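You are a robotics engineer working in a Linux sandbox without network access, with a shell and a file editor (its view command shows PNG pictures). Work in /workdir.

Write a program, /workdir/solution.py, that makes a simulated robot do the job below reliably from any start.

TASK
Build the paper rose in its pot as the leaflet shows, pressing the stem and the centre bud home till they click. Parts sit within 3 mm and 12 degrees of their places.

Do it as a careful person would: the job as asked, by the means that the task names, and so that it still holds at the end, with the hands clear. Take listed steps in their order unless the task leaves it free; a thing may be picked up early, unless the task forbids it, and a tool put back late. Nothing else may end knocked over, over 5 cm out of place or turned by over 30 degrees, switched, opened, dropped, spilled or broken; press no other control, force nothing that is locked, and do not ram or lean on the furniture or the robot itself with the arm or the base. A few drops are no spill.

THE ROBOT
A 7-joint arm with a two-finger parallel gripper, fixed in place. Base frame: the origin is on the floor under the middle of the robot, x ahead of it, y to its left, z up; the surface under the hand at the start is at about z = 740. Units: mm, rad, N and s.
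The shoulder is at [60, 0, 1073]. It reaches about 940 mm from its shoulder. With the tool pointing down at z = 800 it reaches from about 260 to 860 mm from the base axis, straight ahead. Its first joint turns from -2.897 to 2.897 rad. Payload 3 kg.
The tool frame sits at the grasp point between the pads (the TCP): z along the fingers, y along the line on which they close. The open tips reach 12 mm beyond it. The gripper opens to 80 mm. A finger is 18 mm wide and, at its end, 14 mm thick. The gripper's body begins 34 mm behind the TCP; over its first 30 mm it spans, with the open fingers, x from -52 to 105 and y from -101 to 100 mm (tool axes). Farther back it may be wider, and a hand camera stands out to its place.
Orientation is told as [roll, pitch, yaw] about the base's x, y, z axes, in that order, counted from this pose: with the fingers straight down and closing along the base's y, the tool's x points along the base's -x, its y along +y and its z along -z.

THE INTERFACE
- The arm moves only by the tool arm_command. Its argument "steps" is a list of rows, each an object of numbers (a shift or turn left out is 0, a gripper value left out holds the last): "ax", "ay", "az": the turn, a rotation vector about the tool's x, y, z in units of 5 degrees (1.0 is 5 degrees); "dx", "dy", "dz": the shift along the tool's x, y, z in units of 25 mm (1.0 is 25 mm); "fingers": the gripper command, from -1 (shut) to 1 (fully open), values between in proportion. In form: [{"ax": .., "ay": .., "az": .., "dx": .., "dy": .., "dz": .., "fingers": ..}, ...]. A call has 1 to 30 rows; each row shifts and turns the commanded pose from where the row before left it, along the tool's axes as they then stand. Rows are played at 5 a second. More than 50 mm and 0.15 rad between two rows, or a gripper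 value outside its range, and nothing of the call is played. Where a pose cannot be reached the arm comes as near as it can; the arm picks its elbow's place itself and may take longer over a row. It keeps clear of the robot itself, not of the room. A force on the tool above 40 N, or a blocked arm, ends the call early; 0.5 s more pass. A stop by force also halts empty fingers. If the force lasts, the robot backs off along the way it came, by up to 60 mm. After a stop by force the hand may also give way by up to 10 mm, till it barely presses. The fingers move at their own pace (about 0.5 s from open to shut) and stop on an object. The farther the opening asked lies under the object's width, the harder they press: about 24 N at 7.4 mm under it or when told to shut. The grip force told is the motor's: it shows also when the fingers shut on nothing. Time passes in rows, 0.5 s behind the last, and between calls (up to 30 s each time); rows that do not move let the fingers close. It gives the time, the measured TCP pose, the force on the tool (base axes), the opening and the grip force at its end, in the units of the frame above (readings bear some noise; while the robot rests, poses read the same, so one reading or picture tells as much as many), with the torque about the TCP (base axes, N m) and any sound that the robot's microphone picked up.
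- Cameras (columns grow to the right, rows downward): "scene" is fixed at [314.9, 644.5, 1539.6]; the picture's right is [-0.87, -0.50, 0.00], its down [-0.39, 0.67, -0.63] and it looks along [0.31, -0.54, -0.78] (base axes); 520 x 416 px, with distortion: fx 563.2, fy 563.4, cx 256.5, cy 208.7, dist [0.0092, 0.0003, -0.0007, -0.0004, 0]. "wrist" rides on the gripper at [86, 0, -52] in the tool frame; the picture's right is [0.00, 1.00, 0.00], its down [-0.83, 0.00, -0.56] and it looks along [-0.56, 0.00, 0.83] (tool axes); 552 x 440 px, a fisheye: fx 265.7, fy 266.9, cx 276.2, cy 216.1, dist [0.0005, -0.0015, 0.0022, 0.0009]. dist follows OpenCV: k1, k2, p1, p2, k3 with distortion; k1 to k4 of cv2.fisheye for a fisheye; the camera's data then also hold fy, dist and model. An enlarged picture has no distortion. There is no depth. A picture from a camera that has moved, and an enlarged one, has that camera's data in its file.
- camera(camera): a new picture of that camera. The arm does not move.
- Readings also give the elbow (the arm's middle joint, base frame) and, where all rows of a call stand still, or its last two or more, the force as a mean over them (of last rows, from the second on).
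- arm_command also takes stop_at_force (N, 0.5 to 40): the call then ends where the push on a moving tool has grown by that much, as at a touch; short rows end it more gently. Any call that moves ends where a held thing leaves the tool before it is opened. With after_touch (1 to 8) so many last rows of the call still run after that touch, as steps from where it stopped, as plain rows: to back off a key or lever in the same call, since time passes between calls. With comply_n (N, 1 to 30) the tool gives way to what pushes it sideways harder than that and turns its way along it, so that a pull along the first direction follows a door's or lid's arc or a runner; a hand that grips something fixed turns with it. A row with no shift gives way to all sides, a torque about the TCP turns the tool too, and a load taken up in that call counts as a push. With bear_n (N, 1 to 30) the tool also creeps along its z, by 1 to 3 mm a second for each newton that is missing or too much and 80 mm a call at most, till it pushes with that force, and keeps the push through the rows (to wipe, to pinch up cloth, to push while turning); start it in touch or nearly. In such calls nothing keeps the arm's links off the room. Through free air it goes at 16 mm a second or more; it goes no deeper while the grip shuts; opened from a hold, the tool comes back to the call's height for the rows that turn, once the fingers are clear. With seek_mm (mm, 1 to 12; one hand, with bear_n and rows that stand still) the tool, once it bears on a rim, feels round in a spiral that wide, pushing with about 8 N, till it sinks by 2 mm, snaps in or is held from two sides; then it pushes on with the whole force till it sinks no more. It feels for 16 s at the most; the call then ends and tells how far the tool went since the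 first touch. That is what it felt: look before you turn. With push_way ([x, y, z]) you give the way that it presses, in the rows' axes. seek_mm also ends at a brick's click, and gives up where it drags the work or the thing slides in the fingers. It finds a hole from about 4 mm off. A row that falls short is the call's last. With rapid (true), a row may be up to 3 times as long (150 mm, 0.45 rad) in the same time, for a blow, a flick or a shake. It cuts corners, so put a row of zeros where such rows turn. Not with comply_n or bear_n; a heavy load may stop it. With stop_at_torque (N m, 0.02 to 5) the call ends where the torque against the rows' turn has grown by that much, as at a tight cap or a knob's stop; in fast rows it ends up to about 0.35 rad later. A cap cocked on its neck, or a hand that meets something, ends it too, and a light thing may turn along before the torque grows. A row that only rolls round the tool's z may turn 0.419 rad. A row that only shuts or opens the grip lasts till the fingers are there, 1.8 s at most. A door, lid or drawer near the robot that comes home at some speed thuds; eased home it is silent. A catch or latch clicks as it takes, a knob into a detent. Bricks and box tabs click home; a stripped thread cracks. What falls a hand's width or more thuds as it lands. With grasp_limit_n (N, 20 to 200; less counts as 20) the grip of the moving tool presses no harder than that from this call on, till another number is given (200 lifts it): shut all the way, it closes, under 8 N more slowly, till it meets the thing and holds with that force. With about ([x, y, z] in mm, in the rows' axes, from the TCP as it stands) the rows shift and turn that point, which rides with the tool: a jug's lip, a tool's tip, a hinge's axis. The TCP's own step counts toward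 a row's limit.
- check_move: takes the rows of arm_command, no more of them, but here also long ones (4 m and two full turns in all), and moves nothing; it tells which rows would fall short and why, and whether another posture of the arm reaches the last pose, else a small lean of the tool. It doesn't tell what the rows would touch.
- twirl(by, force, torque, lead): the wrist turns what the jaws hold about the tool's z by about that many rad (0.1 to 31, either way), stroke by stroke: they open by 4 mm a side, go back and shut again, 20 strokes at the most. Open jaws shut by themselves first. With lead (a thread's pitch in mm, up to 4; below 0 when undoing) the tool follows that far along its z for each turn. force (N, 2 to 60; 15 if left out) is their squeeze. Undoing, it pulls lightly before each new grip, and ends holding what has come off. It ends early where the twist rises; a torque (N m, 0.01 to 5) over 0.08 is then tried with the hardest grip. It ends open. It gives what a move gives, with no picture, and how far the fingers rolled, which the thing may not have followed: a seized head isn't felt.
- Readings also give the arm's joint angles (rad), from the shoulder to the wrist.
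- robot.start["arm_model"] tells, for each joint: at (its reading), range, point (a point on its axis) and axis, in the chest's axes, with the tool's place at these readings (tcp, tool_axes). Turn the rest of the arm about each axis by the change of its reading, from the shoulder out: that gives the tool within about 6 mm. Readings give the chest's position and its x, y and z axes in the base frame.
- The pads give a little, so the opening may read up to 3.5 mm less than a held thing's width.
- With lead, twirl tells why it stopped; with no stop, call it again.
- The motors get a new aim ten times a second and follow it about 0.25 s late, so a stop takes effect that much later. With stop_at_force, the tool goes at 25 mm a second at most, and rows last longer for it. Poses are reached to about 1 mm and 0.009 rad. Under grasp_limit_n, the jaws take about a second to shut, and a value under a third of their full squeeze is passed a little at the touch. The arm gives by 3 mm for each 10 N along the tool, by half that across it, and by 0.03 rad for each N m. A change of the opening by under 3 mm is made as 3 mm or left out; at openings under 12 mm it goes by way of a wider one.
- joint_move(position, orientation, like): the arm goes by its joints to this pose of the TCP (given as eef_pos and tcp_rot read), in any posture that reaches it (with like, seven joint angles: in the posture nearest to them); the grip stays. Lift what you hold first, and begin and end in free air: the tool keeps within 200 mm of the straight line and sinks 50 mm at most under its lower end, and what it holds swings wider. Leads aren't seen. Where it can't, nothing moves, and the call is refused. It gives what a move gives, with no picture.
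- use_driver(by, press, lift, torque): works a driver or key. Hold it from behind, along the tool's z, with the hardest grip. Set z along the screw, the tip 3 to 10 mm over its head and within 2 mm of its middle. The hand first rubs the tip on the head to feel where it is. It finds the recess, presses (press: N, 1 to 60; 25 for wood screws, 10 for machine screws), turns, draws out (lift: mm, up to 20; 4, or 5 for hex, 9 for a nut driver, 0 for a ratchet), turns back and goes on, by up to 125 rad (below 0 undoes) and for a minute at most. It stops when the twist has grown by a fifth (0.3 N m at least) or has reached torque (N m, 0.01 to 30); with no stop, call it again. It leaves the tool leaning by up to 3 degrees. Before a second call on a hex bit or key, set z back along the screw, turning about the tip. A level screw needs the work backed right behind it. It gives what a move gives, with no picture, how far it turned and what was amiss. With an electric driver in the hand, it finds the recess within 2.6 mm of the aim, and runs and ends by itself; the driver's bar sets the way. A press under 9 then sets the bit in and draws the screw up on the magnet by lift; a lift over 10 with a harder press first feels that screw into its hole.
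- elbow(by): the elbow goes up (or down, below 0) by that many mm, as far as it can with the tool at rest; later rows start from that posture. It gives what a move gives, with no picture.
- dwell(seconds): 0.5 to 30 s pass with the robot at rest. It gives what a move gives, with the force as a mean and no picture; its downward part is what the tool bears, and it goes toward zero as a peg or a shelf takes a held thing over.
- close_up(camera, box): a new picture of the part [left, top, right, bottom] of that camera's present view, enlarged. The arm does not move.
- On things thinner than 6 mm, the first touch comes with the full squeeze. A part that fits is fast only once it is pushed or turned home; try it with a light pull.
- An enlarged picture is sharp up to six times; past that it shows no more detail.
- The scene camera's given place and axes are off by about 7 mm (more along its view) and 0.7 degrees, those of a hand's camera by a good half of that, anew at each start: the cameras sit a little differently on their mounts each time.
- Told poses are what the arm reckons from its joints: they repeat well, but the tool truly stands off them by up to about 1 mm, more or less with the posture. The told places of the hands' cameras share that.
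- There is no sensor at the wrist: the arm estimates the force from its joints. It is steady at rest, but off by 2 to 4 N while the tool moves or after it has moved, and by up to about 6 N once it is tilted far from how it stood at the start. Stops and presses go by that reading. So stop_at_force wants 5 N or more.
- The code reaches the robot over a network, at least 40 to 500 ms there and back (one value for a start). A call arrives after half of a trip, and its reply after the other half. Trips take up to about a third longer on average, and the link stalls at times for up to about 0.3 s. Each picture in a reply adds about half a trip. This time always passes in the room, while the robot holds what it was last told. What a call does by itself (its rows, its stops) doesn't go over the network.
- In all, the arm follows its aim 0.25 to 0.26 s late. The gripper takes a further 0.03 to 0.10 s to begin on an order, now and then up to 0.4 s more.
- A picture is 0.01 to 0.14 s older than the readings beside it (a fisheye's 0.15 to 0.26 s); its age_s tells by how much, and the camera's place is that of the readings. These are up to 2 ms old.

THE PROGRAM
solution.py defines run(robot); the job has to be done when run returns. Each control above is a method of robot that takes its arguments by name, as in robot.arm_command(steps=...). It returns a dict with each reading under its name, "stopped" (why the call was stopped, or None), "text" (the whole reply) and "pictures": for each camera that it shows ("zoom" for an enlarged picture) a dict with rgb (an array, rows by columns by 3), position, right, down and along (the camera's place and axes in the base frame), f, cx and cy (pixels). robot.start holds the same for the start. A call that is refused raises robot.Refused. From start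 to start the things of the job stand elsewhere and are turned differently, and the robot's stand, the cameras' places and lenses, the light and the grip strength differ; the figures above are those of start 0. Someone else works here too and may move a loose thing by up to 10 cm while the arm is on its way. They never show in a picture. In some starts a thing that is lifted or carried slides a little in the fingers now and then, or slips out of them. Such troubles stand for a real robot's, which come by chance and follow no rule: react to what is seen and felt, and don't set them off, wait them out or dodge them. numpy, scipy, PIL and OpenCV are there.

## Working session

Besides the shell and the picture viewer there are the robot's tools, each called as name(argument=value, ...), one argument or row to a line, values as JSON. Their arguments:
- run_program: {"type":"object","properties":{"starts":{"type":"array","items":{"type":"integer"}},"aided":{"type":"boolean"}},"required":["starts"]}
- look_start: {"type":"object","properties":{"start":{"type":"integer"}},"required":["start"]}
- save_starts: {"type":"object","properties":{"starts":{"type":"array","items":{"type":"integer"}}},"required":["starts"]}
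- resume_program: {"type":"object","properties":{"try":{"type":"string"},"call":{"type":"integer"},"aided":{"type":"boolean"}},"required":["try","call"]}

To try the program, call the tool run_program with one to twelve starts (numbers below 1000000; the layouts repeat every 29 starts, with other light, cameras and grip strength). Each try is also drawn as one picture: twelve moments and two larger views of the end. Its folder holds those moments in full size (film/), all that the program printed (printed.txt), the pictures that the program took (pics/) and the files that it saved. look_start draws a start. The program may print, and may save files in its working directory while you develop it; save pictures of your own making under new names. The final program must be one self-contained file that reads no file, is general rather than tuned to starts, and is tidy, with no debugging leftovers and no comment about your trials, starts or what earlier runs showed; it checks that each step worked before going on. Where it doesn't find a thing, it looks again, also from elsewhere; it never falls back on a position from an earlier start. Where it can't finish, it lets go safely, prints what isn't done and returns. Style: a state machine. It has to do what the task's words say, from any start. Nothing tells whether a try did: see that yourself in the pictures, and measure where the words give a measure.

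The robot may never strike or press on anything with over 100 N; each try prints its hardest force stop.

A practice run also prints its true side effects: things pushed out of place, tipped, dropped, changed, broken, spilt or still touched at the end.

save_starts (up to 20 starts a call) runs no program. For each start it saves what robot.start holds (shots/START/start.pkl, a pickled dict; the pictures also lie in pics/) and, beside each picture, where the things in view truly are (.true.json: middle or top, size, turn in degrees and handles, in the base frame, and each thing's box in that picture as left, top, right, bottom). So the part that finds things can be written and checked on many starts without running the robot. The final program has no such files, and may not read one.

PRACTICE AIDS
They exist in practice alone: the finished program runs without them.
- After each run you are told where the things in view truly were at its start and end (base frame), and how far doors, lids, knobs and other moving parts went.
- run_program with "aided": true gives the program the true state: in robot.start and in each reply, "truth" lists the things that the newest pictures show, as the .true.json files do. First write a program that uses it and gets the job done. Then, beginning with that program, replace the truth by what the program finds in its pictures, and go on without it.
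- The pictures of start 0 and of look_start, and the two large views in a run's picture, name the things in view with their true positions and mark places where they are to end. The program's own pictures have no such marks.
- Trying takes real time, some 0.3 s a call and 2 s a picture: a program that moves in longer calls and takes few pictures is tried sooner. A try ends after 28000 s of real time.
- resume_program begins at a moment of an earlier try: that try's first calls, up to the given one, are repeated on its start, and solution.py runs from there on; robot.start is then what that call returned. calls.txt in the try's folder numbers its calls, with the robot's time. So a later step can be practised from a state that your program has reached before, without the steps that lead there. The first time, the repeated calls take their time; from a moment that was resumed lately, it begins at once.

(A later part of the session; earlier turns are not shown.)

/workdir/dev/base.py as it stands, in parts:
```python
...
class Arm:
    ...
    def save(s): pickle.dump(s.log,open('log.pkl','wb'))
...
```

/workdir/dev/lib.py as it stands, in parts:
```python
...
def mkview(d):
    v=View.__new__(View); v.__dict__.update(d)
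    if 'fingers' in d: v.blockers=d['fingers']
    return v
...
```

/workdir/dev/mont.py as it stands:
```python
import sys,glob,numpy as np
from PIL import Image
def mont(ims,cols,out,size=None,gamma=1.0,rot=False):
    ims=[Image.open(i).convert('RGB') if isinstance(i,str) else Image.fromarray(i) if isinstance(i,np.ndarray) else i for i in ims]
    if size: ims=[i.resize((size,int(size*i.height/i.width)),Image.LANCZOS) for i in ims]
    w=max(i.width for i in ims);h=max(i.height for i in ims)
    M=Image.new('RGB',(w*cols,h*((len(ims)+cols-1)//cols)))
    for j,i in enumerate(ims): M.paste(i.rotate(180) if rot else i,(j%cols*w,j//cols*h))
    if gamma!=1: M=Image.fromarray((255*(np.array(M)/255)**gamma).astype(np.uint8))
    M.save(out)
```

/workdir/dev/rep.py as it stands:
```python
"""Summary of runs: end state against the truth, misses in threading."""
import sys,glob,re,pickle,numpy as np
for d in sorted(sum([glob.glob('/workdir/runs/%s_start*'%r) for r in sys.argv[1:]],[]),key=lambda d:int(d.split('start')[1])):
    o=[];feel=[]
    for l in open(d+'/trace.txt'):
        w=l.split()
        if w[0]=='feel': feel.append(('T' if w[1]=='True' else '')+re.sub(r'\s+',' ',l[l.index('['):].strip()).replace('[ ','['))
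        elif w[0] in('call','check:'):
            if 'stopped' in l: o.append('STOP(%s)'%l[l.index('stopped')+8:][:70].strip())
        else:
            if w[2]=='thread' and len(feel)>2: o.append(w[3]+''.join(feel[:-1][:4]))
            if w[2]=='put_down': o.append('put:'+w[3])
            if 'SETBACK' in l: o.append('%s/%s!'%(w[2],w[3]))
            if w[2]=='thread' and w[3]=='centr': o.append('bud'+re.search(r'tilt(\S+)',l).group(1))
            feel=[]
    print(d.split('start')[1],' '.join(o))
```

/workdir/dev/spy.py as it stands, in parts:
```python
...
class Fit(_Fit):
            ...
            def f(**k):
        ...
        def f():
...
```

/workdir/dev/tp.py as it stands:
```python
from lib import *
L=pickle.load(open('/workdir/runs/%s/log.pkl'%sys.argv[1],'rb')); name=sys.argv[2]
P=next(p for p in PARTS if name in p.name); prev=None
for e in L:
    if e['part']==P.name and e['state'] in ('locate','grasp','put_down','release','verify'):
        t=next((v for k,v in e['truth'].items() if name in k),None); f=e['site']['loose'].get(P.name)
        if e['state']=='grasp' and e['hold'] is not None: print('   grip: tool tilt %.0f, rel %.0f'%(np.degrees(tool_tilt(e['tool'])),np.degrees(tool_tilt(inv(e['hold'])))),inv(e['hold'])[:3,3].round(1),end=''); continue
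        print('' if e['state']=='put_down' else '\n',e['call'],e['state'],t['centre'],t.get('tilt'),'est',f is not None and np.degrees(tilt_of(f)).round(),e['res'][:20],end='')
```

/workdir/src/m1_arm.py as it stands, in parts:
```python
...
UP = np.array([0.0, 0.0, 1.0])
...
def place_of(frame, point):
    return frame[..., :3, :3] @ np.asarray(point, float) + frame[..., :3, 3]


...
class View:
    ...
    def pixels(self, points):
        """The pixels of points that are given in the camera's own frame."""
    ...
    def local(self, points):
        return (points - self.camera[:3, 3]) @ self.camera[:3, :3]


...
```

```bash
cd /workdir/dev; python rep.py 031; for s in 18 19 21 22; do echo; echo == $s; python tp.py 031_start$s stem; done; echo; grep " review \| press " ../runs/031_*/trace.txt | cut -c1-200
```

```text
18 inspect/stem! locate/stem! stem[-0.8 -0.2 5.7]T[-1. 0.6 -0.2][1.9 -0.4 5.6]T[0.1 0.5 -2.9] inspect/leaf! leaf[-0.6 -0.3 6.7][0.7 0.1 -8.5] inspect/calyx! calyx[-0.2 -0.5 5.6][-0.3 -0.4 -8.2] inspect/white! white[-0.5 -0.4 6.5][-0.3 0.4 -8.1] inspect/cream! cream[-0.4 0.5 5.8][-0. 0.4 -8.3] inspect/pale! pale[-0. 0.2 5.3][-0.3 0.1 -8.8] inspect/deep! deep[0.7 -0.5 6.5][-0.3 -0. -4.9] inspect/red! red[-0.4 0.1 6.5][-0.5 0.2 -6.5] inspect/centr! centr[-0.2 0.1 6.4][-0.2 0.2 -3.8] bud-63 STOP(in row 24: the force on the tool changed by as much as was asked; the)
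19 inspect/stem! locate/stem! aim/stem! put:stem aim/stem! aim/stem! stem[0.1 -0.2 5.7]T[-0.2 -0.2 2.3][0.9 0.3 6. ]T[0.5 0. 2. ] inspect/leaf! leaf[0.3 -0. 6.2][-0.7 -0.1 -7.8] STOP(in row 3: the held thing left the tool; the commanded pose is now the) grasp/calyx! inspect/calyx! put:calyx locate/calyx! calyx[-0.1 0.1 5.9][0.1 0. -7.5] inspect/white! thread/white! white[0. 0.1 5.8][0.4 0.1 -8.6] reach/cream! inspect/cream! cream[0.3 0.6 6. ][-0.8 0.5 -8.7] inspect/pale! pale[-0.5 0.7 5.6]T[-0.7 -0.1 -0.8][1.4 -0. 5.8][0.3 0.2 -6.2] inspect/deep! deep[0.3 -0.2 6.6][-0.2 0.3 -7.7] inspect/red! red[0. -0. 6.4][-0. -0.1 -6.8] inspect/centr! centr[-0.3 -0.3 6.3][-0.5 -0.3 -4.8] bud-54 STOP(in row 24: the force on the tool changed by as much as was asked; the)
21 inspect/stem! locate/stem! put:stem put:stem put:stem put:stem locate/stem! stem[0.3 -0.3 5.9][0.5 -0.2 -8.5] inspect/leaf! leaf[0.1 -0.4 6. ]T[0.1 -0.3 -0.2][1.1 -0.3 5.6][0.8 -0.9 -7.4] inspect/calyx! thread/calyx! calyx[-0.4 0.1 4.9][-0.4 0. -9.3] thread/calyx! STOP(in row 5: the held thing left the tool; the commanded pose is now the) put:calyx put_down/calyx! calyx[-0. -0.5 6.2][-0.7 -0. -8.9] inspect/white! white[-0.3 -0.3 6.1][0.5 -0.1 -8.1] inspect/cream! cream[-0.6 -0.1 6.5][0. 0.1 -7.8] inspect/pale! pale[0.3 -0.2 6.4][0.1 -0.1 -7.1] inspect/deep! deep[-0.4 0.3 5.4][-0.1 0.2 -5.4] inspect/red! red[0.2 -0.2 6.2][0.4 -0.1 -4.4] inspect/centr! put:centr aim/centr! aim/centr! centr[0.1 0.7 6.2][0. 0.4 -5.3] bud-60 STOP(in row 24: the force on the tool changed by as much as was asked; the)
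22 inspect/stem! locate/stem! grasp/stem! stem[-0.3 0.3 5.7]T[-0.4 0.3 2.1][1.2 -0.2 6.2]T[0.5 0.4 2.1] thread/stem! put:stem stem[-0.5 -0.2 6.5]T[0.9 1. 1.7][0.8 -0.3 5.7]T[1.2 -0.2 1.7] inspect/leaf! leaf[0.1 -0.4 5.6][-0.7 -0.1 -8.7] inspect/calyx! put:calyx locate/calyx! STOP(in row 1: the held thing left the tool; the commanded pose is now the) grasp/calyx! put:calyx calyx[0.7 -0.3 5.8][-0.6 0.5 -7.9] inspect/white! white[-0.3 0.3 5.3][0. -0. -8.2] inspect/cream! cream[-0.5 -0. 6.2][0.4 -0.4 -8. ] inspect/pale! pale[-0.1 0.1 6.3][-0.1 0.1 -7.2] inspect/deep! deep[-0.1 0.4 6.3][-0.5 0. -8.3] inspect/red! red[0.1 0.5 6.1][-0.4 -0. -6.2] inspect/centr! centr[-0.2 0.2 6.1][-0.7 -0.5 -5. ] bud-48

== 18

 49 locate [737.0, 245.0, 798.0] 0 est 0.0    grip: tool tilt 5, rel 4 [-0.   0.6 91.9]
 90 locate [515.0, 10.0, 749.0] 83 est 0.0 SETBACK it is not wh
 111 locate [515.0, 10.0, 749.0] 83 est 84.0    grip: tool tilt 4, rel 79 [-7.7  6.4 47.8]
 184 release [707.0, 140.0, 824.0] 0 est 1.0 
 186 verify [707.0, 140.0, 824.0] 0 est False 
== 19

 48 locate [595.0, 518.0, 798.0] 0 est 0.0    grip: tool tilt 0, rel 0 [ 0.4  0.5 91.8]
 96 locate [411.0, 471.0, 752.0] 90 est 0.0 SETBACK it is not wh
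 117 locate [411.0, 471.0, 752.0] 90 est 90.0    grip: tool tilt 5, rel 84 [10.2  0.6 86. ] 160 put_down [511.0, 377.0, 752.0] 90 est 88.0 
 167 locate [511.0, 377.0, 752.0] 90 est 91.0    grip: tool tilt 1, rel 89 [ 9.3  3.  91.7]
 316 release [649.0, 422.0, 824.0] 0 est 1.0 
 318 verify [649.0, 422.0, 824.0] 0 est False 
== 21

 52 locate [737.0, 345.0, 798.0] 0 est 0.0    grip: tool tilt 0, rel 0 [ 0.4  0.3 92.2]
 99 locate [588.0, 52.0, 752.0] 90 est 0.0 SETBACK it is not wh
 120 locate [588.0, 52.0, 752.0] 90 est 91.0    grip: tool tilt 1, rel 89 [-9.7  2.  29.9] 143 put_down [659.0, 2.0, 752.0] 90 est 90.0 
 151 locate [659.0, 2.0, 752.0] 90 est 90.0    grip: tool tilt 0, rel 89 [ 9.3  1.9 29.3] 178 put_down [659.0, 0.0, 752.0] 90 est 88.0 
 183 locate [659.0, 0.0, 752.0] 90 est 90.0    grip: tool tilt 0, rel 89 [10.   0.7 70.3] 213 put_down [659.0, 2.0, 752.0] 90 est 90.0 
 218 locate [659.0, 2.0, 752.0] 90 est 91.0    grip: tool tilt 1, rel 89 [ 9.7 -1.7 29.9] 243 put_down [658.0, 1.0, 752.0] 90 est 92.0 
 248 locate [658.0, 1.0, 752.0] 90 est 92.0 SETBACK it is not wh
 303 locate [658.0, 1.0, 752.0] 90 est 90.0    grip: tool tilt 5, rel 84 [-9.7 -1.6 86.4]
 357 release [707.0, 240.0, 824.0] 0 est 1.0 
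 359 verify [707.0, 240.0, 824.0] 0 est False 
== 22

 49 locate [737.0, 195.0, 798.0] 0 est 0.0    grip: tool tilt 0, rel 0 [ 0.1 -0.2 91.6]
 97 locate [568.0, -24.0, 752.0] 90 est 0.0 SETBACK it is not wh
 118 locate [568.0, -24.0, 752.0] 90 est 90.0 
 134 grasp [568.0, -24.0, 752.0] 90 est 89.0 SETBACK the hand met
 189 locate [568.0, -24.0, 752.0] 90 est 90.0    grip: tool tilt 5, rel 84 [ 7.9 -7.2 85.4] 373 put_down [577.0, 282.0, 757.0] 96 est 92.0 
 380 locate [577.0, 282.0, 757.0] 96 est 84.0    grip: tool tilt 29, rel 54 [-7.8 -5.  90.2]
 464 release [707.0, 90.0, 824.0] 180 est 1.0 
 466 verify [707.0, 90.0, 824.0] 180 est False 
../runs/031_start18/trace.txt:1036 t1151 review centr cpu1.0 w25.5/0 tilt+0 [red q0.76 0.1,0.0,-0.5 0,1,-1] 
../runs/031_start18/trace.txt:1045 t1162 press centr cpu0.1 w0.0/33 tilt-0  
../runs/031_start19/trace.txt:1360 t1750 review centr cpu0.9 w25.4/0 tilt-0 [red q0.74 -0.5,-0.0,-0.9 -1,-0,-1] 
../runs/031_start19/trace.txt:1369 t1762 press centr cpu0.1 w0.0/12 tilt-0  
../runs/031_start21/trace.txt:1496 t1776 review centr cpu0.8 w25.5/0 tilt+0 [red q0.75 0.1,0.1,-0.6 -1,0,-2] 
../runs/031_start21/trace.txt:1505 t1787 press centr cpu0.1 w0.0/18 tilt-0  
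../runs/031_start22/trace.txt:1487 t1662 review centr cpu1.0 w25.4/0 tilt+0 [red q0.80 0.1,0.4,-0.0 -1,0,0] 
../runs/031_start22/trace.txt:1496 t1678 press centr cpu0.1 w0.0/6 tilt+0  
```

```bash
cd /workdir; for s in 19 22; do echo == $s; grep -v "survey\|recover\|find_board\|calibrate" runs/031_start$s/trace.txt | sed -n '/SAB/,/verify stem/p' | sed '/verify stem/q' | cut -c1-170 | head -60; done
```

```text
== 19
75 t104 inspect stem cpu1.0 w14.2/0 tilt+95  SETBACK SAB 95
96 t131 locate stem cpu0.4 w14.2/0 tilt-0 [tip q0.02 -0.3,-0.2,-0.0 -0,0,-0] SETBACK it is not where it was expected
117 t155 locate stem cpu1.9 w14.2/0 tilt+0 [ste q0.58 2.3,-0.4,0.5 3,12,-1] 
126 t167 reach stem cpu0.8 w14.2/0 tilt+5 [ste q0.92 -0.4,0.1,-0.4 0,1,-0] 
133 t181 grasp stem cpu0.1 w4.6/22 tilt+5 [ste q0.90 0.9,0.6,0.7 0,-3,-0] 
144 t183 inspect stem cpu2.8 w4.6/22 tilt+5 [ste q0.99 1.0,0.8,0.2 0,0,-0] [ste q0.99 1.0,0.8,0.2 0,0,-0] [ste q0.95 0.8,0.8,-0.3 -0,7,-0] [ste q0.98 0.3,0.7,0.5 0,-7,-0]
146 t202 aim stem cpu1.3 w4.6/22 tilt-83 [pot q0.34 -0.3,-1.2,-0.6 -0,-0,-0] SETBACK the place where it goes on cannot be made out
160 t218 put_down stem cpu0.9 w14.6/0 tilt+5  
167 t224 locate stem cpu1.5 w14.6/0 tilt-0 [ste q0.66 0.8,-0.3,0.8 -10,-4,4] 
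175 t230 reach stem cpu0.5 w14.6/0 tilt+1 [ste q0.88 -0.6,0.7,-0.3 -1,1,-1] 
180 t240 grasp stem cpu0.1 w4.8/22 tilt+1 [ste q0.92 1.1,-0.1,1.1 0,-1,-1] 
187 t241 inspect stem cpu3.2 w4.8/22 tilt+1 [ste q0.93 1.1,-0.3,0.5 0,1,-1] [ste q0.93 1.1,-0.3,0.5 0,1,-1] [ste q0.91 1.5,-0.3,0.5 -0,10,-1] [ste q0.93 0.6,-0.3,0.6 0,-7
189 t256 aim stem cpu1.1 w4.8/22 tilt-58 [pot q0.29 0.3,-0.5,-0.0 0,0,0] SETBACK the place where it goes on cannot be made out
199 t260 inspect stem cpu2.8 w4.8/22 tilt-58 [ste q0.95 0.4,0.1,0.2 0,-2,-0] [ste q0.95 0.4,0.1,0.2 0,-2,-0] [ste q0.95 1.1,0.1,0.0 0,7,-0] [ste q0.92 -0.2,0.1,0.5 0,-10,
201 t269 aim stem cpu0.7 w4.8/22 tilt-57 [pot q0.29 0.1,-0.4,-0.1 0,-0,0] SETBACK the place where it goes on cannot be made out
210 t272 inspect stem cpu3.1 w4.8/22 tilt-57 [ste q0.94 0.1,-0.2,-0.1 -0,-0,0] [ste q0.94 0.1,-0.2,-0.1 -0,-0,0] [ste q0.94 0.7,-0.1,-0.3 -0,8,0] [ste q0.93 -0.5,-0.2,0.3
212 t288 aim stem cpu1.3 w4.8/22 tilt-88 [pot q0.41 -0.9,-1.9,-0.5 -0,-0,0] 
      feel False [ 0.1 -0.2  5.7]
      feel True [-0.2 -0.2  2.3]
      feel False [0.9 0.3 6. ]
      feel True [0.5 0.  2. ]
      feel False [-0.5 -0.1  6.2]
      feel True [-1.9 -0.1  2.2]
      feel False [0.8 1.1 6.3]
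      feel True [-0.5  1.1  2.5]
      feel False [-0.  -1.6  6. ]
      feel True [-0.4 -1.6  2.6]
      feel False [2.  0.4 5.7]
      feel True [2.  0.5 2.6]
      feel False [-2.1  0.4  6. ]
      feel False [-3.   0.4 -7.2]
      feel False [ -3.1   0.4 -19.1]
223 t412 thread stem cpu20.8 w4.8/22 tilt-91 [ste q0.93 0.1,0.2,0.1 0,0,-0] [ste q0.93 0.1,0.2,0.1 0,0,-0] [ste q0.93 0.7,0.2,-0.2 0,9,-0] [ste q0.90 -0.6,0.1,0.5 0,-8,-0
      call 316 {'stop_at_force': 20} z866.0 ['heard: snap']
      feel False [ -4.7   1.4 -21.9]
315 t414 push_stem stem cpu0.0 w4.8/22 tilt-91  
316 t418 release stem cpu0.0 w13.8/0 tilt-91  
318 t430 verify stem cpu0.5 w13.8/0 tilt+0 [tip q0.95 0.7,0.0,-1.0 -0,-0,-0] 
== 22
76 t90 inspect stem cpu1.2 w13.7/0 tilt+95  SETBACK SAB 95
97 t111 locate stem cpu0.4 w13.7/0 tilt-0 [tip q0.04 1.3,0.3,0.0 0,-0,0] SETBACK it is not where it was expected
118 t131 locate stem cpu2.0 w13.7/0 tilt+0 [ste q0.68 -0.0,-0.2,0.4 2,1,-1] 
127 t140 reach stem cpu0.8 w13.7/0 tilt+5 [ste q0.92 -0.7,0.1,-0.3 1,0,-0] 
134 t145 grasp stem cpu0.0 w13.7/0 tilt+5  SETBACK the hand met something on its way to the grip
189 t211 locate stem cpu1.8 w13.7/0 tilt+0 [ste q0.68 -0.1,-0.3,0.4 9,-10,-1] 
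198 t219 reach stem cpu0.7 w13.7/0 tilt+5 [ste q0.93 -0.6,-0.1,-0.3 1,1,0] 
205 t228 grasp stem cpu0.1 w5.1/16 tilt+5 [ste q0.95 1.3,-0.4,0.6 -0,-2,0] 
212 t229 inspect stem cpu3.0 w5.1/16 tilt+5 [ste q0.92 0.8,-0.3,0.2 -0,0,0] [ste q0.92 0.8,-0.3,0.2 -0,0,0] [ste q0.89 0.2,-0.3,-0.2 0,7,0] [ste q0.93 0.7,-0.4,0.3 -0,-7,
214 t244 aim stem cpu1.2 w5.1/16 tilt-84 [pot q0.55 -0.8,0.3,-0.1 -0,-0,0] 
      feel False [-0.3  0.3  5.7]
      feel True [-0.4  0.3  2.1]
      feel False [ 1.2 -0.2  6.2]
      feel True [0.5 0.4 2.1]
      feel False [-0.9 -0.   5.9]
      feel True [-1.4  0.5  2.2]
      feel False [0.6 0.9 5.6]
      feel True [0.3 1.  2.4]
      feel False [ 0.2 -1.4  6.2]
      feel True [ 0.2 -0.7  2.1]
      feel False [ 2.6 -0.6  5.7]
      feel True [1.4 0.4 2.5]
      feel False [-2.6 -0.2  5.4]
      feel True [-2.7 -0.2  2.3]
      feel False [2.1 0.9 5.9]
      feel True [0.5 2.  2.4]
      feel False [-0.9 -1.9  6.3]
      feel True [-0.8 -1.5  2.6]
      feel False [ 1.5 -1.9  5.5]
      feel True [ 1.3 -2.3  2.3]
      feel False [-1.2  0.8  5.8]
      feel True [-1.6  0.9  2.4]
225 t405 thread stem cpu29.2 w5.1/16 tilt-91 [ste q0.93 1.2,0.1,0.8 -0,-2,-0] [ste q0.93 1.2,0.1,0.8 -0,-2,-0] [ste q0.90 2.0,0.0,0.5 -0,6,-0] [ste q0.91 0.3,0.1,0.7 -0,-
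371 t409 inspect stem cpu2.4 w5.1/16 tilt-91 [ste q0.99 -0.2,0.0,0.3 -0,1,0] [ste q0.99 -0.2,0.0,0.3 -0,1,0] [ste q0.93 1.2,0.1,-0.1 0,8,-0] [ste q0.99 -1.7,-0.0,0.6 -0,-
373 t409 aim stem cpu0.0 w5.1/16 tilt-91  
373 t424 put_down stem cpu0.6 w14.0/0 tilt+0  
380 t429 locate stem cpu1.5 w14.0/0 tilt+0 [ste q0.79 0.2,-0.0,0.7 -3,-3,1] 
388 t441 reach stem cpu0.8 w14.0/0 tilt+29 [ste q0.94 -0.1,0.1,-0.2 -0,-1,0] 
396 t449 grasp stem cpu0.1 w5.1/16 tilt+29 [ste q0.92 0.2,0.2,-0.3 -0,0,-0] 
403 t450 inspect stem cpu2.0 w5.1/16 tilt+29 [ste q0.99 -0.1,0.4,-0.3 0,0,-0] [ste q0.99 -0.1,0.4,-0.3 0,0,-0] [ste q0.99 0.7,0.4,0.2 0,8,-0] [ste q0.98 -1.0,0.4,-0.9 0,-
405 t465 aim stem cpu0.7 w5.1/16 tilt-55 [pot q0.35 0.4,0.0,0.1 0,-0,-0] 
      feel False [-0.5 -0.2  6.5]
      feel True [0.9 1.  1.7]
      feel False [ 0.8 -0.3  5.7]
      feel True [ 1.2 -0.2  1.7]
      feel False [-1.7  0.7  5.2]
      feel False [-1.9 -0.1 -8.5]
      feel False [ -1.6  -0.1 -18.7]
416 t515 thread stem cpu6.7 w5.1/16 tilt-55 [ste q0.98 0.2,0.0,0.3 -0,-1,0] [ste q0.98 0.2,0.0,0.3 -0,-1,0] [ste q0.95 1.0,0.0,0.9 -0,7,0] [ste q0.92 -0.7,0.0,-0.2 1,-8,1
      call 464 {'stop_at_force': 20} z863.3 ['heard: snap']
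      feel False [ -3.2   1.  -22.9]
463 t518 push_stem stem cpu0.0 w5.1/16 tilt-55  
464 t521 release stem cpu0.0 w14.0/0 tilt-54  
466 t530 verify stem cpu0.4 w14.0/0 tilt-0 [tip q0.90 0.3,0.0,-0.5 -0,-0,-0] 
```

```bash
cd /workdir/dev; tail -12 ../runs/031_start22/trace.txt | cut -c1-200; cat > t_stem.py <<'EOF'
from lib import *
from PIL import Image
ims=[]
for s,c in ((22,380),(22,118),(19,117),(21,120)):
    L=pickle.load(open('/workdir/runs/031_start%d/log.pkl'%s,'rb')); e=next(e for e in L if e['call']==c); f=e['fits'][0]
    t=f['truth']['rose stem']; print(s,t, place_of(f['frame'],98*UP).round())
    v=mkview(f['views'][0]); im=(255*(v.rgb/255)**.7).astype(np.uint8)
    p=v.pixels(v.local(place_of(f['frame'],104*UP))).astype(int); cv2.circle(im,tuple(p.tolist()),4,(255,0,0),-1); ims.append(im)
print([i.shape for i in ims])
Image.fromarray(np.concatenate([np.concatenate(ims[:2],1),np.concatenate(ims[2:],1)])).save('/tmp/m.png')
EOF
python t_stem.py
```

```text
1450 t1624 grasp centr cpu0.2 w15.6/16 tilt+37 [cen q0.99 0.9,0.0,0.9 0,-1,0] 
1461 t1625 inspect centr cpu0.2 w15.6/17 tilt+37 [cen q0.99 1.0,0.0,0.8 0,-1,0] 
1463 t1638 aim centr cpu2.5 w15.6/17 tilt-48 [tip q0.00 0.0,0.0,0.0 0,0,0] [ros q0.59 0.4,0.3,-0.1 -0,-0,0] 
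      feel False [-0.2  0.2  6.1]
      feel False [-0.7 -0.5 -5. ]
      feel False [-0.7 -0.5 -4.8]
1473 t1651 thread centr cpu0.5 w15.6/17 tilt-48 [cen q0.99 -0.2,-0.0,0.1 -0,-0,-0] [cen q0.94 -0.2,0.1,-0.2 0,-1,-1] 
1485 t1653 release centr cpu0.1 w25.4/0 tilt-48  
1487 t1653 verify centr cpu0.0 w25.4/0 tilt-48  
1487 t1662 review centr cpu1.0 w25.4/0 tilt+0 [red q0.80 0.1,0.4,-0.0 -1,0,0] 
1496 t1678 press centr cpu0.1 w0.0/6 tilt+0  
1507 t1680 finish centr cpu0.0 w80.0/0 tilt+0  
22 {'name': 'rose stem', 'centre': [577.0, 282.0, 757.0], 'size': [6.0, 6.0, 98.0], 'yaw': 95.0, 'tilt': 96, 'foot_top_z': [748.0, 765.0]} [618. 306. 761.]
22 {'name': 'rose stem', 'centre': [568.0, -24.0, 752.0], 'size': [6.0, 6.0, 98.0], 'yaw': 30.0, 'tilt': 90, 'foot_top_z': [748.0, 756.0]} [543.  19. 750.]
19 {'name': 'rose stem', 'centre': [411.0, 471.0, 752.0], 'size': [6.0, 6.0, 98.0], 'yaw': 90.0, 'tilt': 90, 'foot_top_z': [748.0, 756.0]} [361. 471. 750.]
21 {'name': 'rose stem', 'centre': [588.0, 52.0, 752.0], 'size': [6.0, 6.0, 98.0], 'yaw': 70.0, 'tilt': 90, 'foot_top_z': [749.0, 755.0]} [634.  36. 750.]
[(552, 552, 3), (552, 552, 3), (552, 552, 3), (552, 552, 3)]
```

View /tmp/m.png

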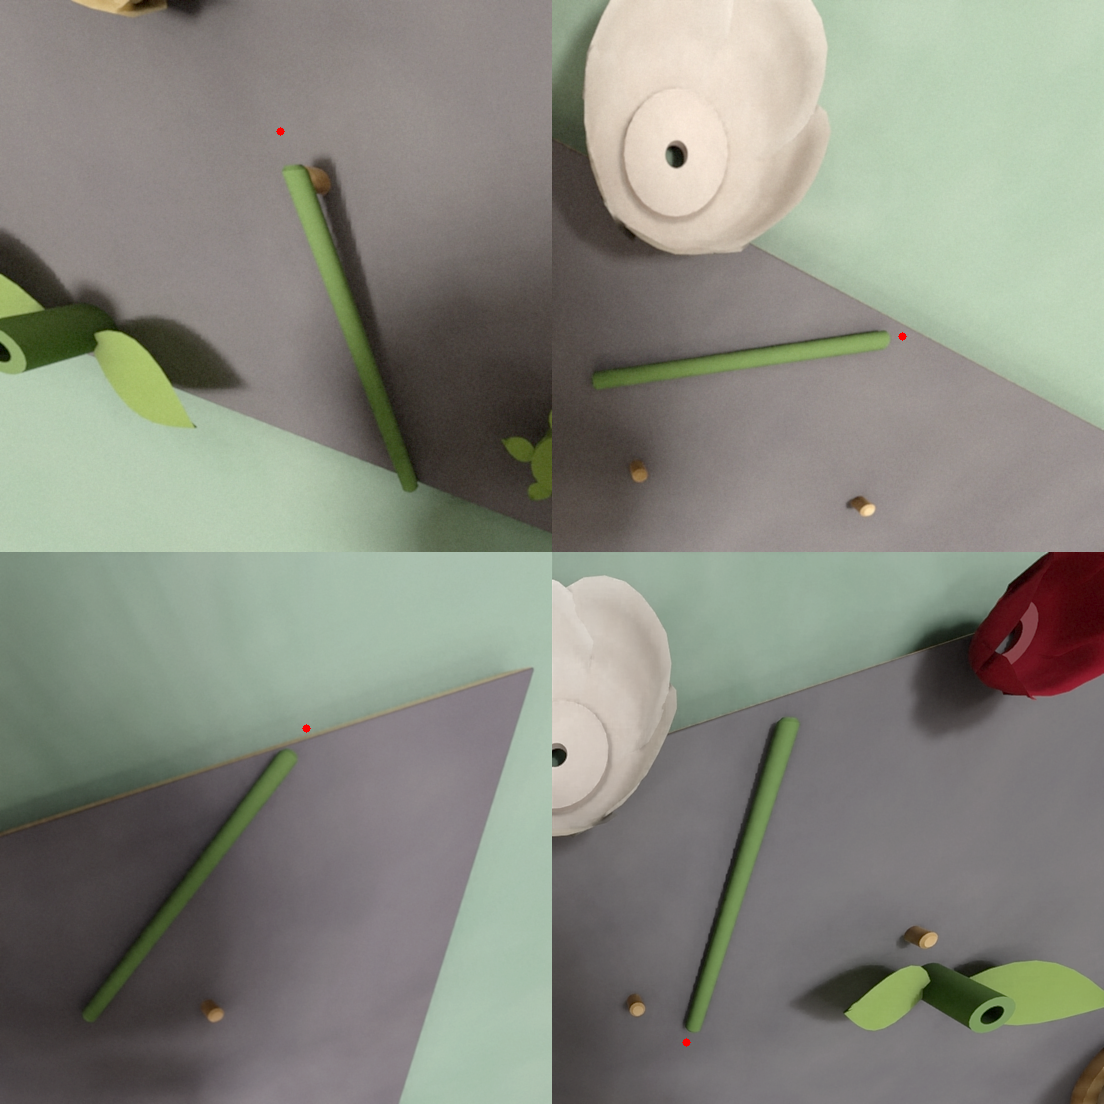

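```bash
cd /workdir/dev; cat > t_stem.py <<'EOF'
from lib import *
from PIL import Image
rows=[]
for s,c in ((22,380),(19,167),(21,151),(21,303)):
    L=pickle.load(open('/workdir/runs/031_start%d/log.pkl'%s,'rb')); e=next(e for e in L if e['call']==c); f=e['fits'][0]; ims=[]
    for z in (3,95):
      for v in f['views']:
        v=mkview(v); im=(255*(v.rgb/255)**.7).astype(np.uint8); l=v.local(place_of(f['frame'],z*UP)); p=v.pixels(l); h=8*v.focus[0]/l[2]
        k=150/h; ims.append(cv2.warpAffine(im,np.array([[k,0,150-k*p[0]],[0,k,150-k*p[1]]]),(300,300),flags=cv2.INTER_CUBIC))
    rows.append(np.concatenate(ims,1))
Image.fromarray(np.concatenate(rows)).save('/tmp/m.png')
EOF
python t_stem.py
```

```text
(no output)
```

View /tmp/m.png

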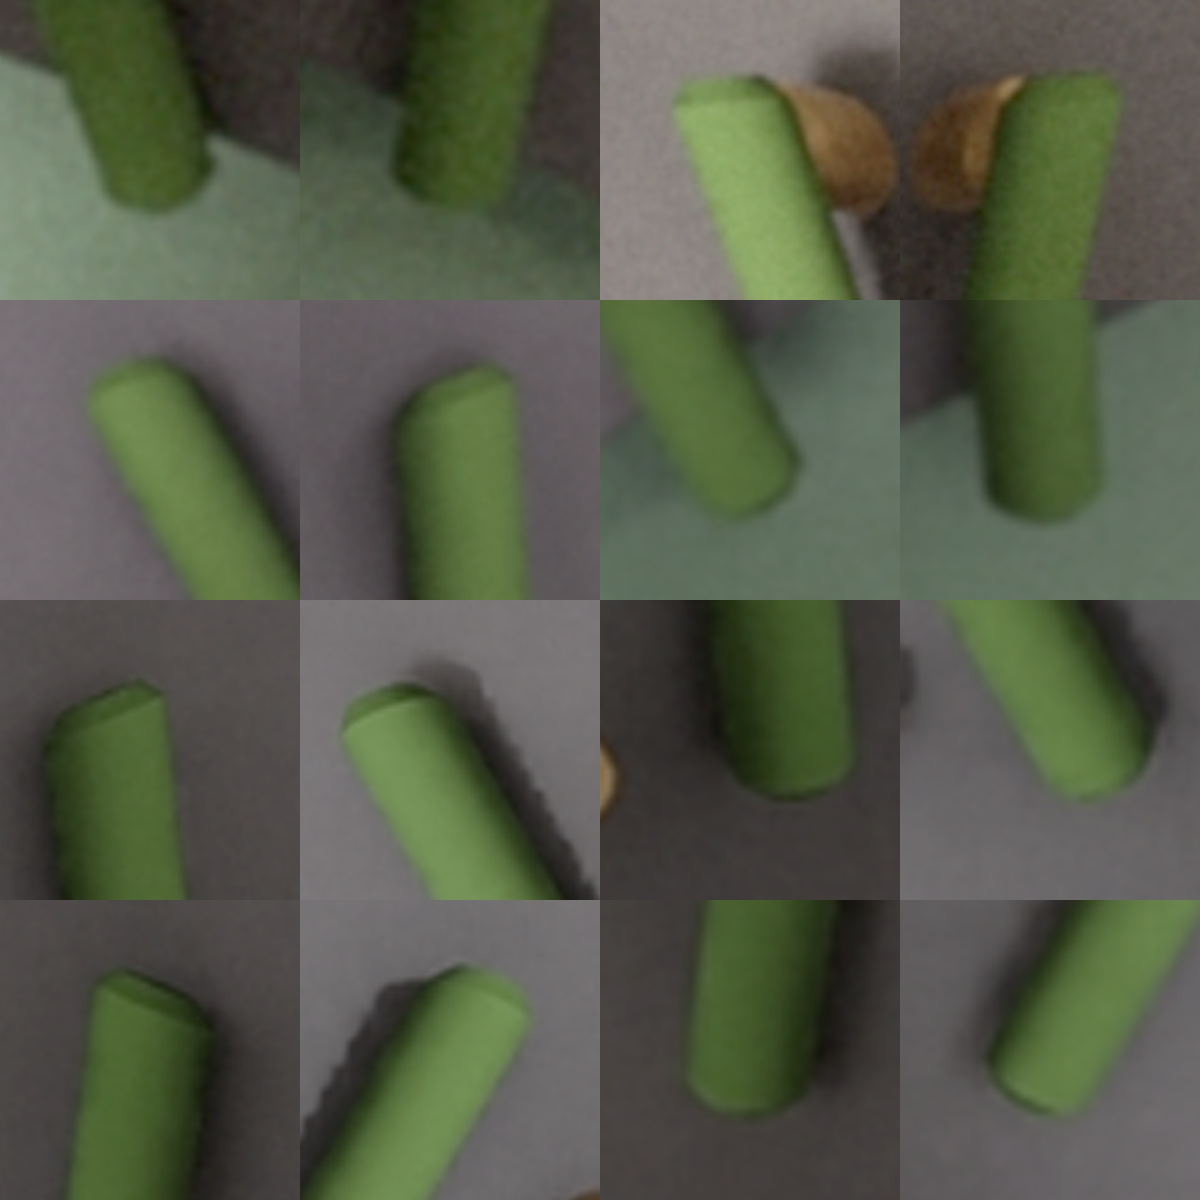

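```bash
cd /workdir/dev; for s in 19 21 22; do echo; echo == $s; python tp.py 031_start$s calyx; done; echo;  python tp.py 031_start21 bud; for p in sprig white cream pale deep red; do echo; echo -n $p; for s in 18 19 21 22; do python tp.py 031_start$s $p | grep locate | sed -n '2,$p' | awk '{printf " %s/%s", $6, $8}'; echo -n " |"; done; done; echo; grep -v "feel\|survey\|recover" ../runs/031_start21/trace.txt | sed -n '/locate calyx/,/verify calyx/p' | cut -c1-200 | grep "thread\|call"
```

```text
== 19

 440 locate [408.0, 335.0, 750.0] 0 est 0.0    grip: tool tilt 0, rel 0 [ 2.2 -6.1 15.5]
 477 locate [403.0, 334.0, 750.0] 48 est 48.0    grip: tool tilt 23, rel 25 [ 2.8 -7.8 17.1]
 522 locate [416.0, 477.0, 759.0] 180 est 180.0    grip: tool tilt 40, rel 140 [ 5.   3.7 -5. ] 548 put_down [404.0, 490.0, 797.0] 59 est 80.0 
 557 locate [455.0, 536.0, 762.0] 49 est 80.0 SETBACK it is not wh
 612 locate [455.0, 536.0, 762.0] 49 est 48.0    grip: tool tilt 23, rel 25 [ 8.4 -0.2 17.5]
 662 release [647.0, 420.0, 839.0] 0 est 0.0 
 664 verify [647.0, 420.0, 839.0] 0 est False 
== 21

 501 locate [544.0, 418.0, 759.0] 0 est 0.0    grip: tool tilt 0, rel 0 [-5.3 -3.4 15.4]
 544 locate [637.0, 375.0, 762.0] 49 est 48.0    grip: tool tilt 24, rel 25 [-6.7  4.8 17.5]
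 603 release [705.0, 241.0, 839.0] 0 est 0.0 
 606 verify [705.0, 241.0, 839.0] 0 est 0.0    grip: tool tilt 10, rel 10 [-5.5 -3.9 15.9] 643 put_down [629.0, -6.0, 760.0] 38 est False SETBACK a move ended
 664 locate [629.0, -6.0, 760.0] 38 est 38.0    grip: tool tilt 9, rel 30 [ 0.6  2.8 18.7]
 720 release [707.0, 239.0, 839.0] 0 est 0.0 
 723 verify [707.0, 239.0, 839.0] 0 est False 
== 22

 589 locate [580.0, 214.0, 759.0] 0 est 0.0    grip: tool tilt 0, rel 0 [-4.7  3.6 16.5]
 636 locate [575.0, 18.0, 759.0] 180 est 180.0    grip: tool tilt 40, rel 140 [ 4.7 -0.1 -3.3] 663 put_down [572.0, -103.0, 759.0] 180 est 82.0 
 671 locate [572.0, -103.0, 759.0] 180 est 82.0 SETBACK it is not wh
 692 locate [572.0, -103.0, 759.0] 180 est 180.0 
 707 grasp [565.0, -108.0, 759.0] 180 est 180.0 SETBACK the fingers 
 769 locate [565.0, -108.0, 759.0] 180 est 180.0    grip: tool tilt 35, rel 145 [ 2.3  5.6 -5.3] 795 put_down [601.0, -80.0, 761.0] 48 est 85.0 
 804 locate [601.0, -80.0, 761.0] 48 est 47.0    grip: tool tilt 12, rel 35 [ 8.4  0.2 16.6]
 854 release [706.0, 92.0, 839.0] 0 est 0.0 
 857 verify [706.0, 92.0, 839.0] 0 est False 

 368 locate [609.0, 242.0, 757.0] 89 est 87.0 
 1244 locate [609.0, 242.0, 757.0] 89 est 88.0    grip: tool tilt 12, rel 100 [-5.1 -5.2  5.3]
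 1286 locate [691.0, -8.0, 764.0] 180 est 180.0    grip: tool tilt 55, rel 125 [ 6.2 -4.9  1.7] 1310 put_down [674.0, -5.0, 757.0] 90 est 90.0 
 1319 locate [674.0, -5.0, 757.0] 90 est 90.0    grip: tool tilt 25, rel 65 [ 8.3  0.6 31.1]
 1360 locate [673.0, 29.0, 757.0] 89 est 87.0    grip: tool tilt 37, rel 50 [ 6.3 -3.7 31.9]
 1438 locate [697.0, 100.0, 757.0] 89 est 87.0    grip: tool tilt 27, rel 60 [ 0.2  6.7 31.2]
 1494 release [707.0, 241.0, 882.0] 0 est 0.0 
 1496 verify [707.0, 241.0, 882.0] 0 est 0.0 
sprig 71/71.0 | 71/71.0 | 71/72.0 | 71/72.0 |
white 7/7.0 | 31/31.0 | 0/0.0 | 0/0.0 |
cream 0/0.0 | 0/0.0 21/21.0 | 0/0.0 | 8/8.0 |
pale 7/7.0 | 0/0.0 | 0/0.0 | 0/0.0 |
deep 33/33.0 | 0/1.0 | 0/0.0 | 0/0.0 |
red 77/76.0 | 77/77.0 | 0/0.0 | 77/77.0 |
      call 530 swing off [ 0.4 -0.  -0.1 -0.1 -0.7 -0.1 -0.3]
576 t686 thread calyx cpu5.1 w38.4/12 tilt-22 [cal q0.80 -0.0,1.1,-0.3 0,4,-1] [cal q0.80 -0.0,1.1,-0.3 0,4,-1] [cal q0.79 -0.1,1.1,-0.5 -0,9,-2] [cal q0.74 -1.1,1.2,0.7 -0,2,1] [cal q0.80 0.1,1.1,0.6
591 t717 thread calyx cpu0.4 w38.4/12 tilt-29 [cal q0.85 0.1,0.0,0.0 1,-1,1] [cal q0.85 0.1,0.0,-0.1 0,-1,0] 
703 t857 thread calyx cpu0.5 w39.1/14 tilt-30 [cal q0.81 -0.3,-0.0,0.2 0,-0,0] [cal q0.79 -0.3,-0.0,0.1 -0,1,-0] 
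```

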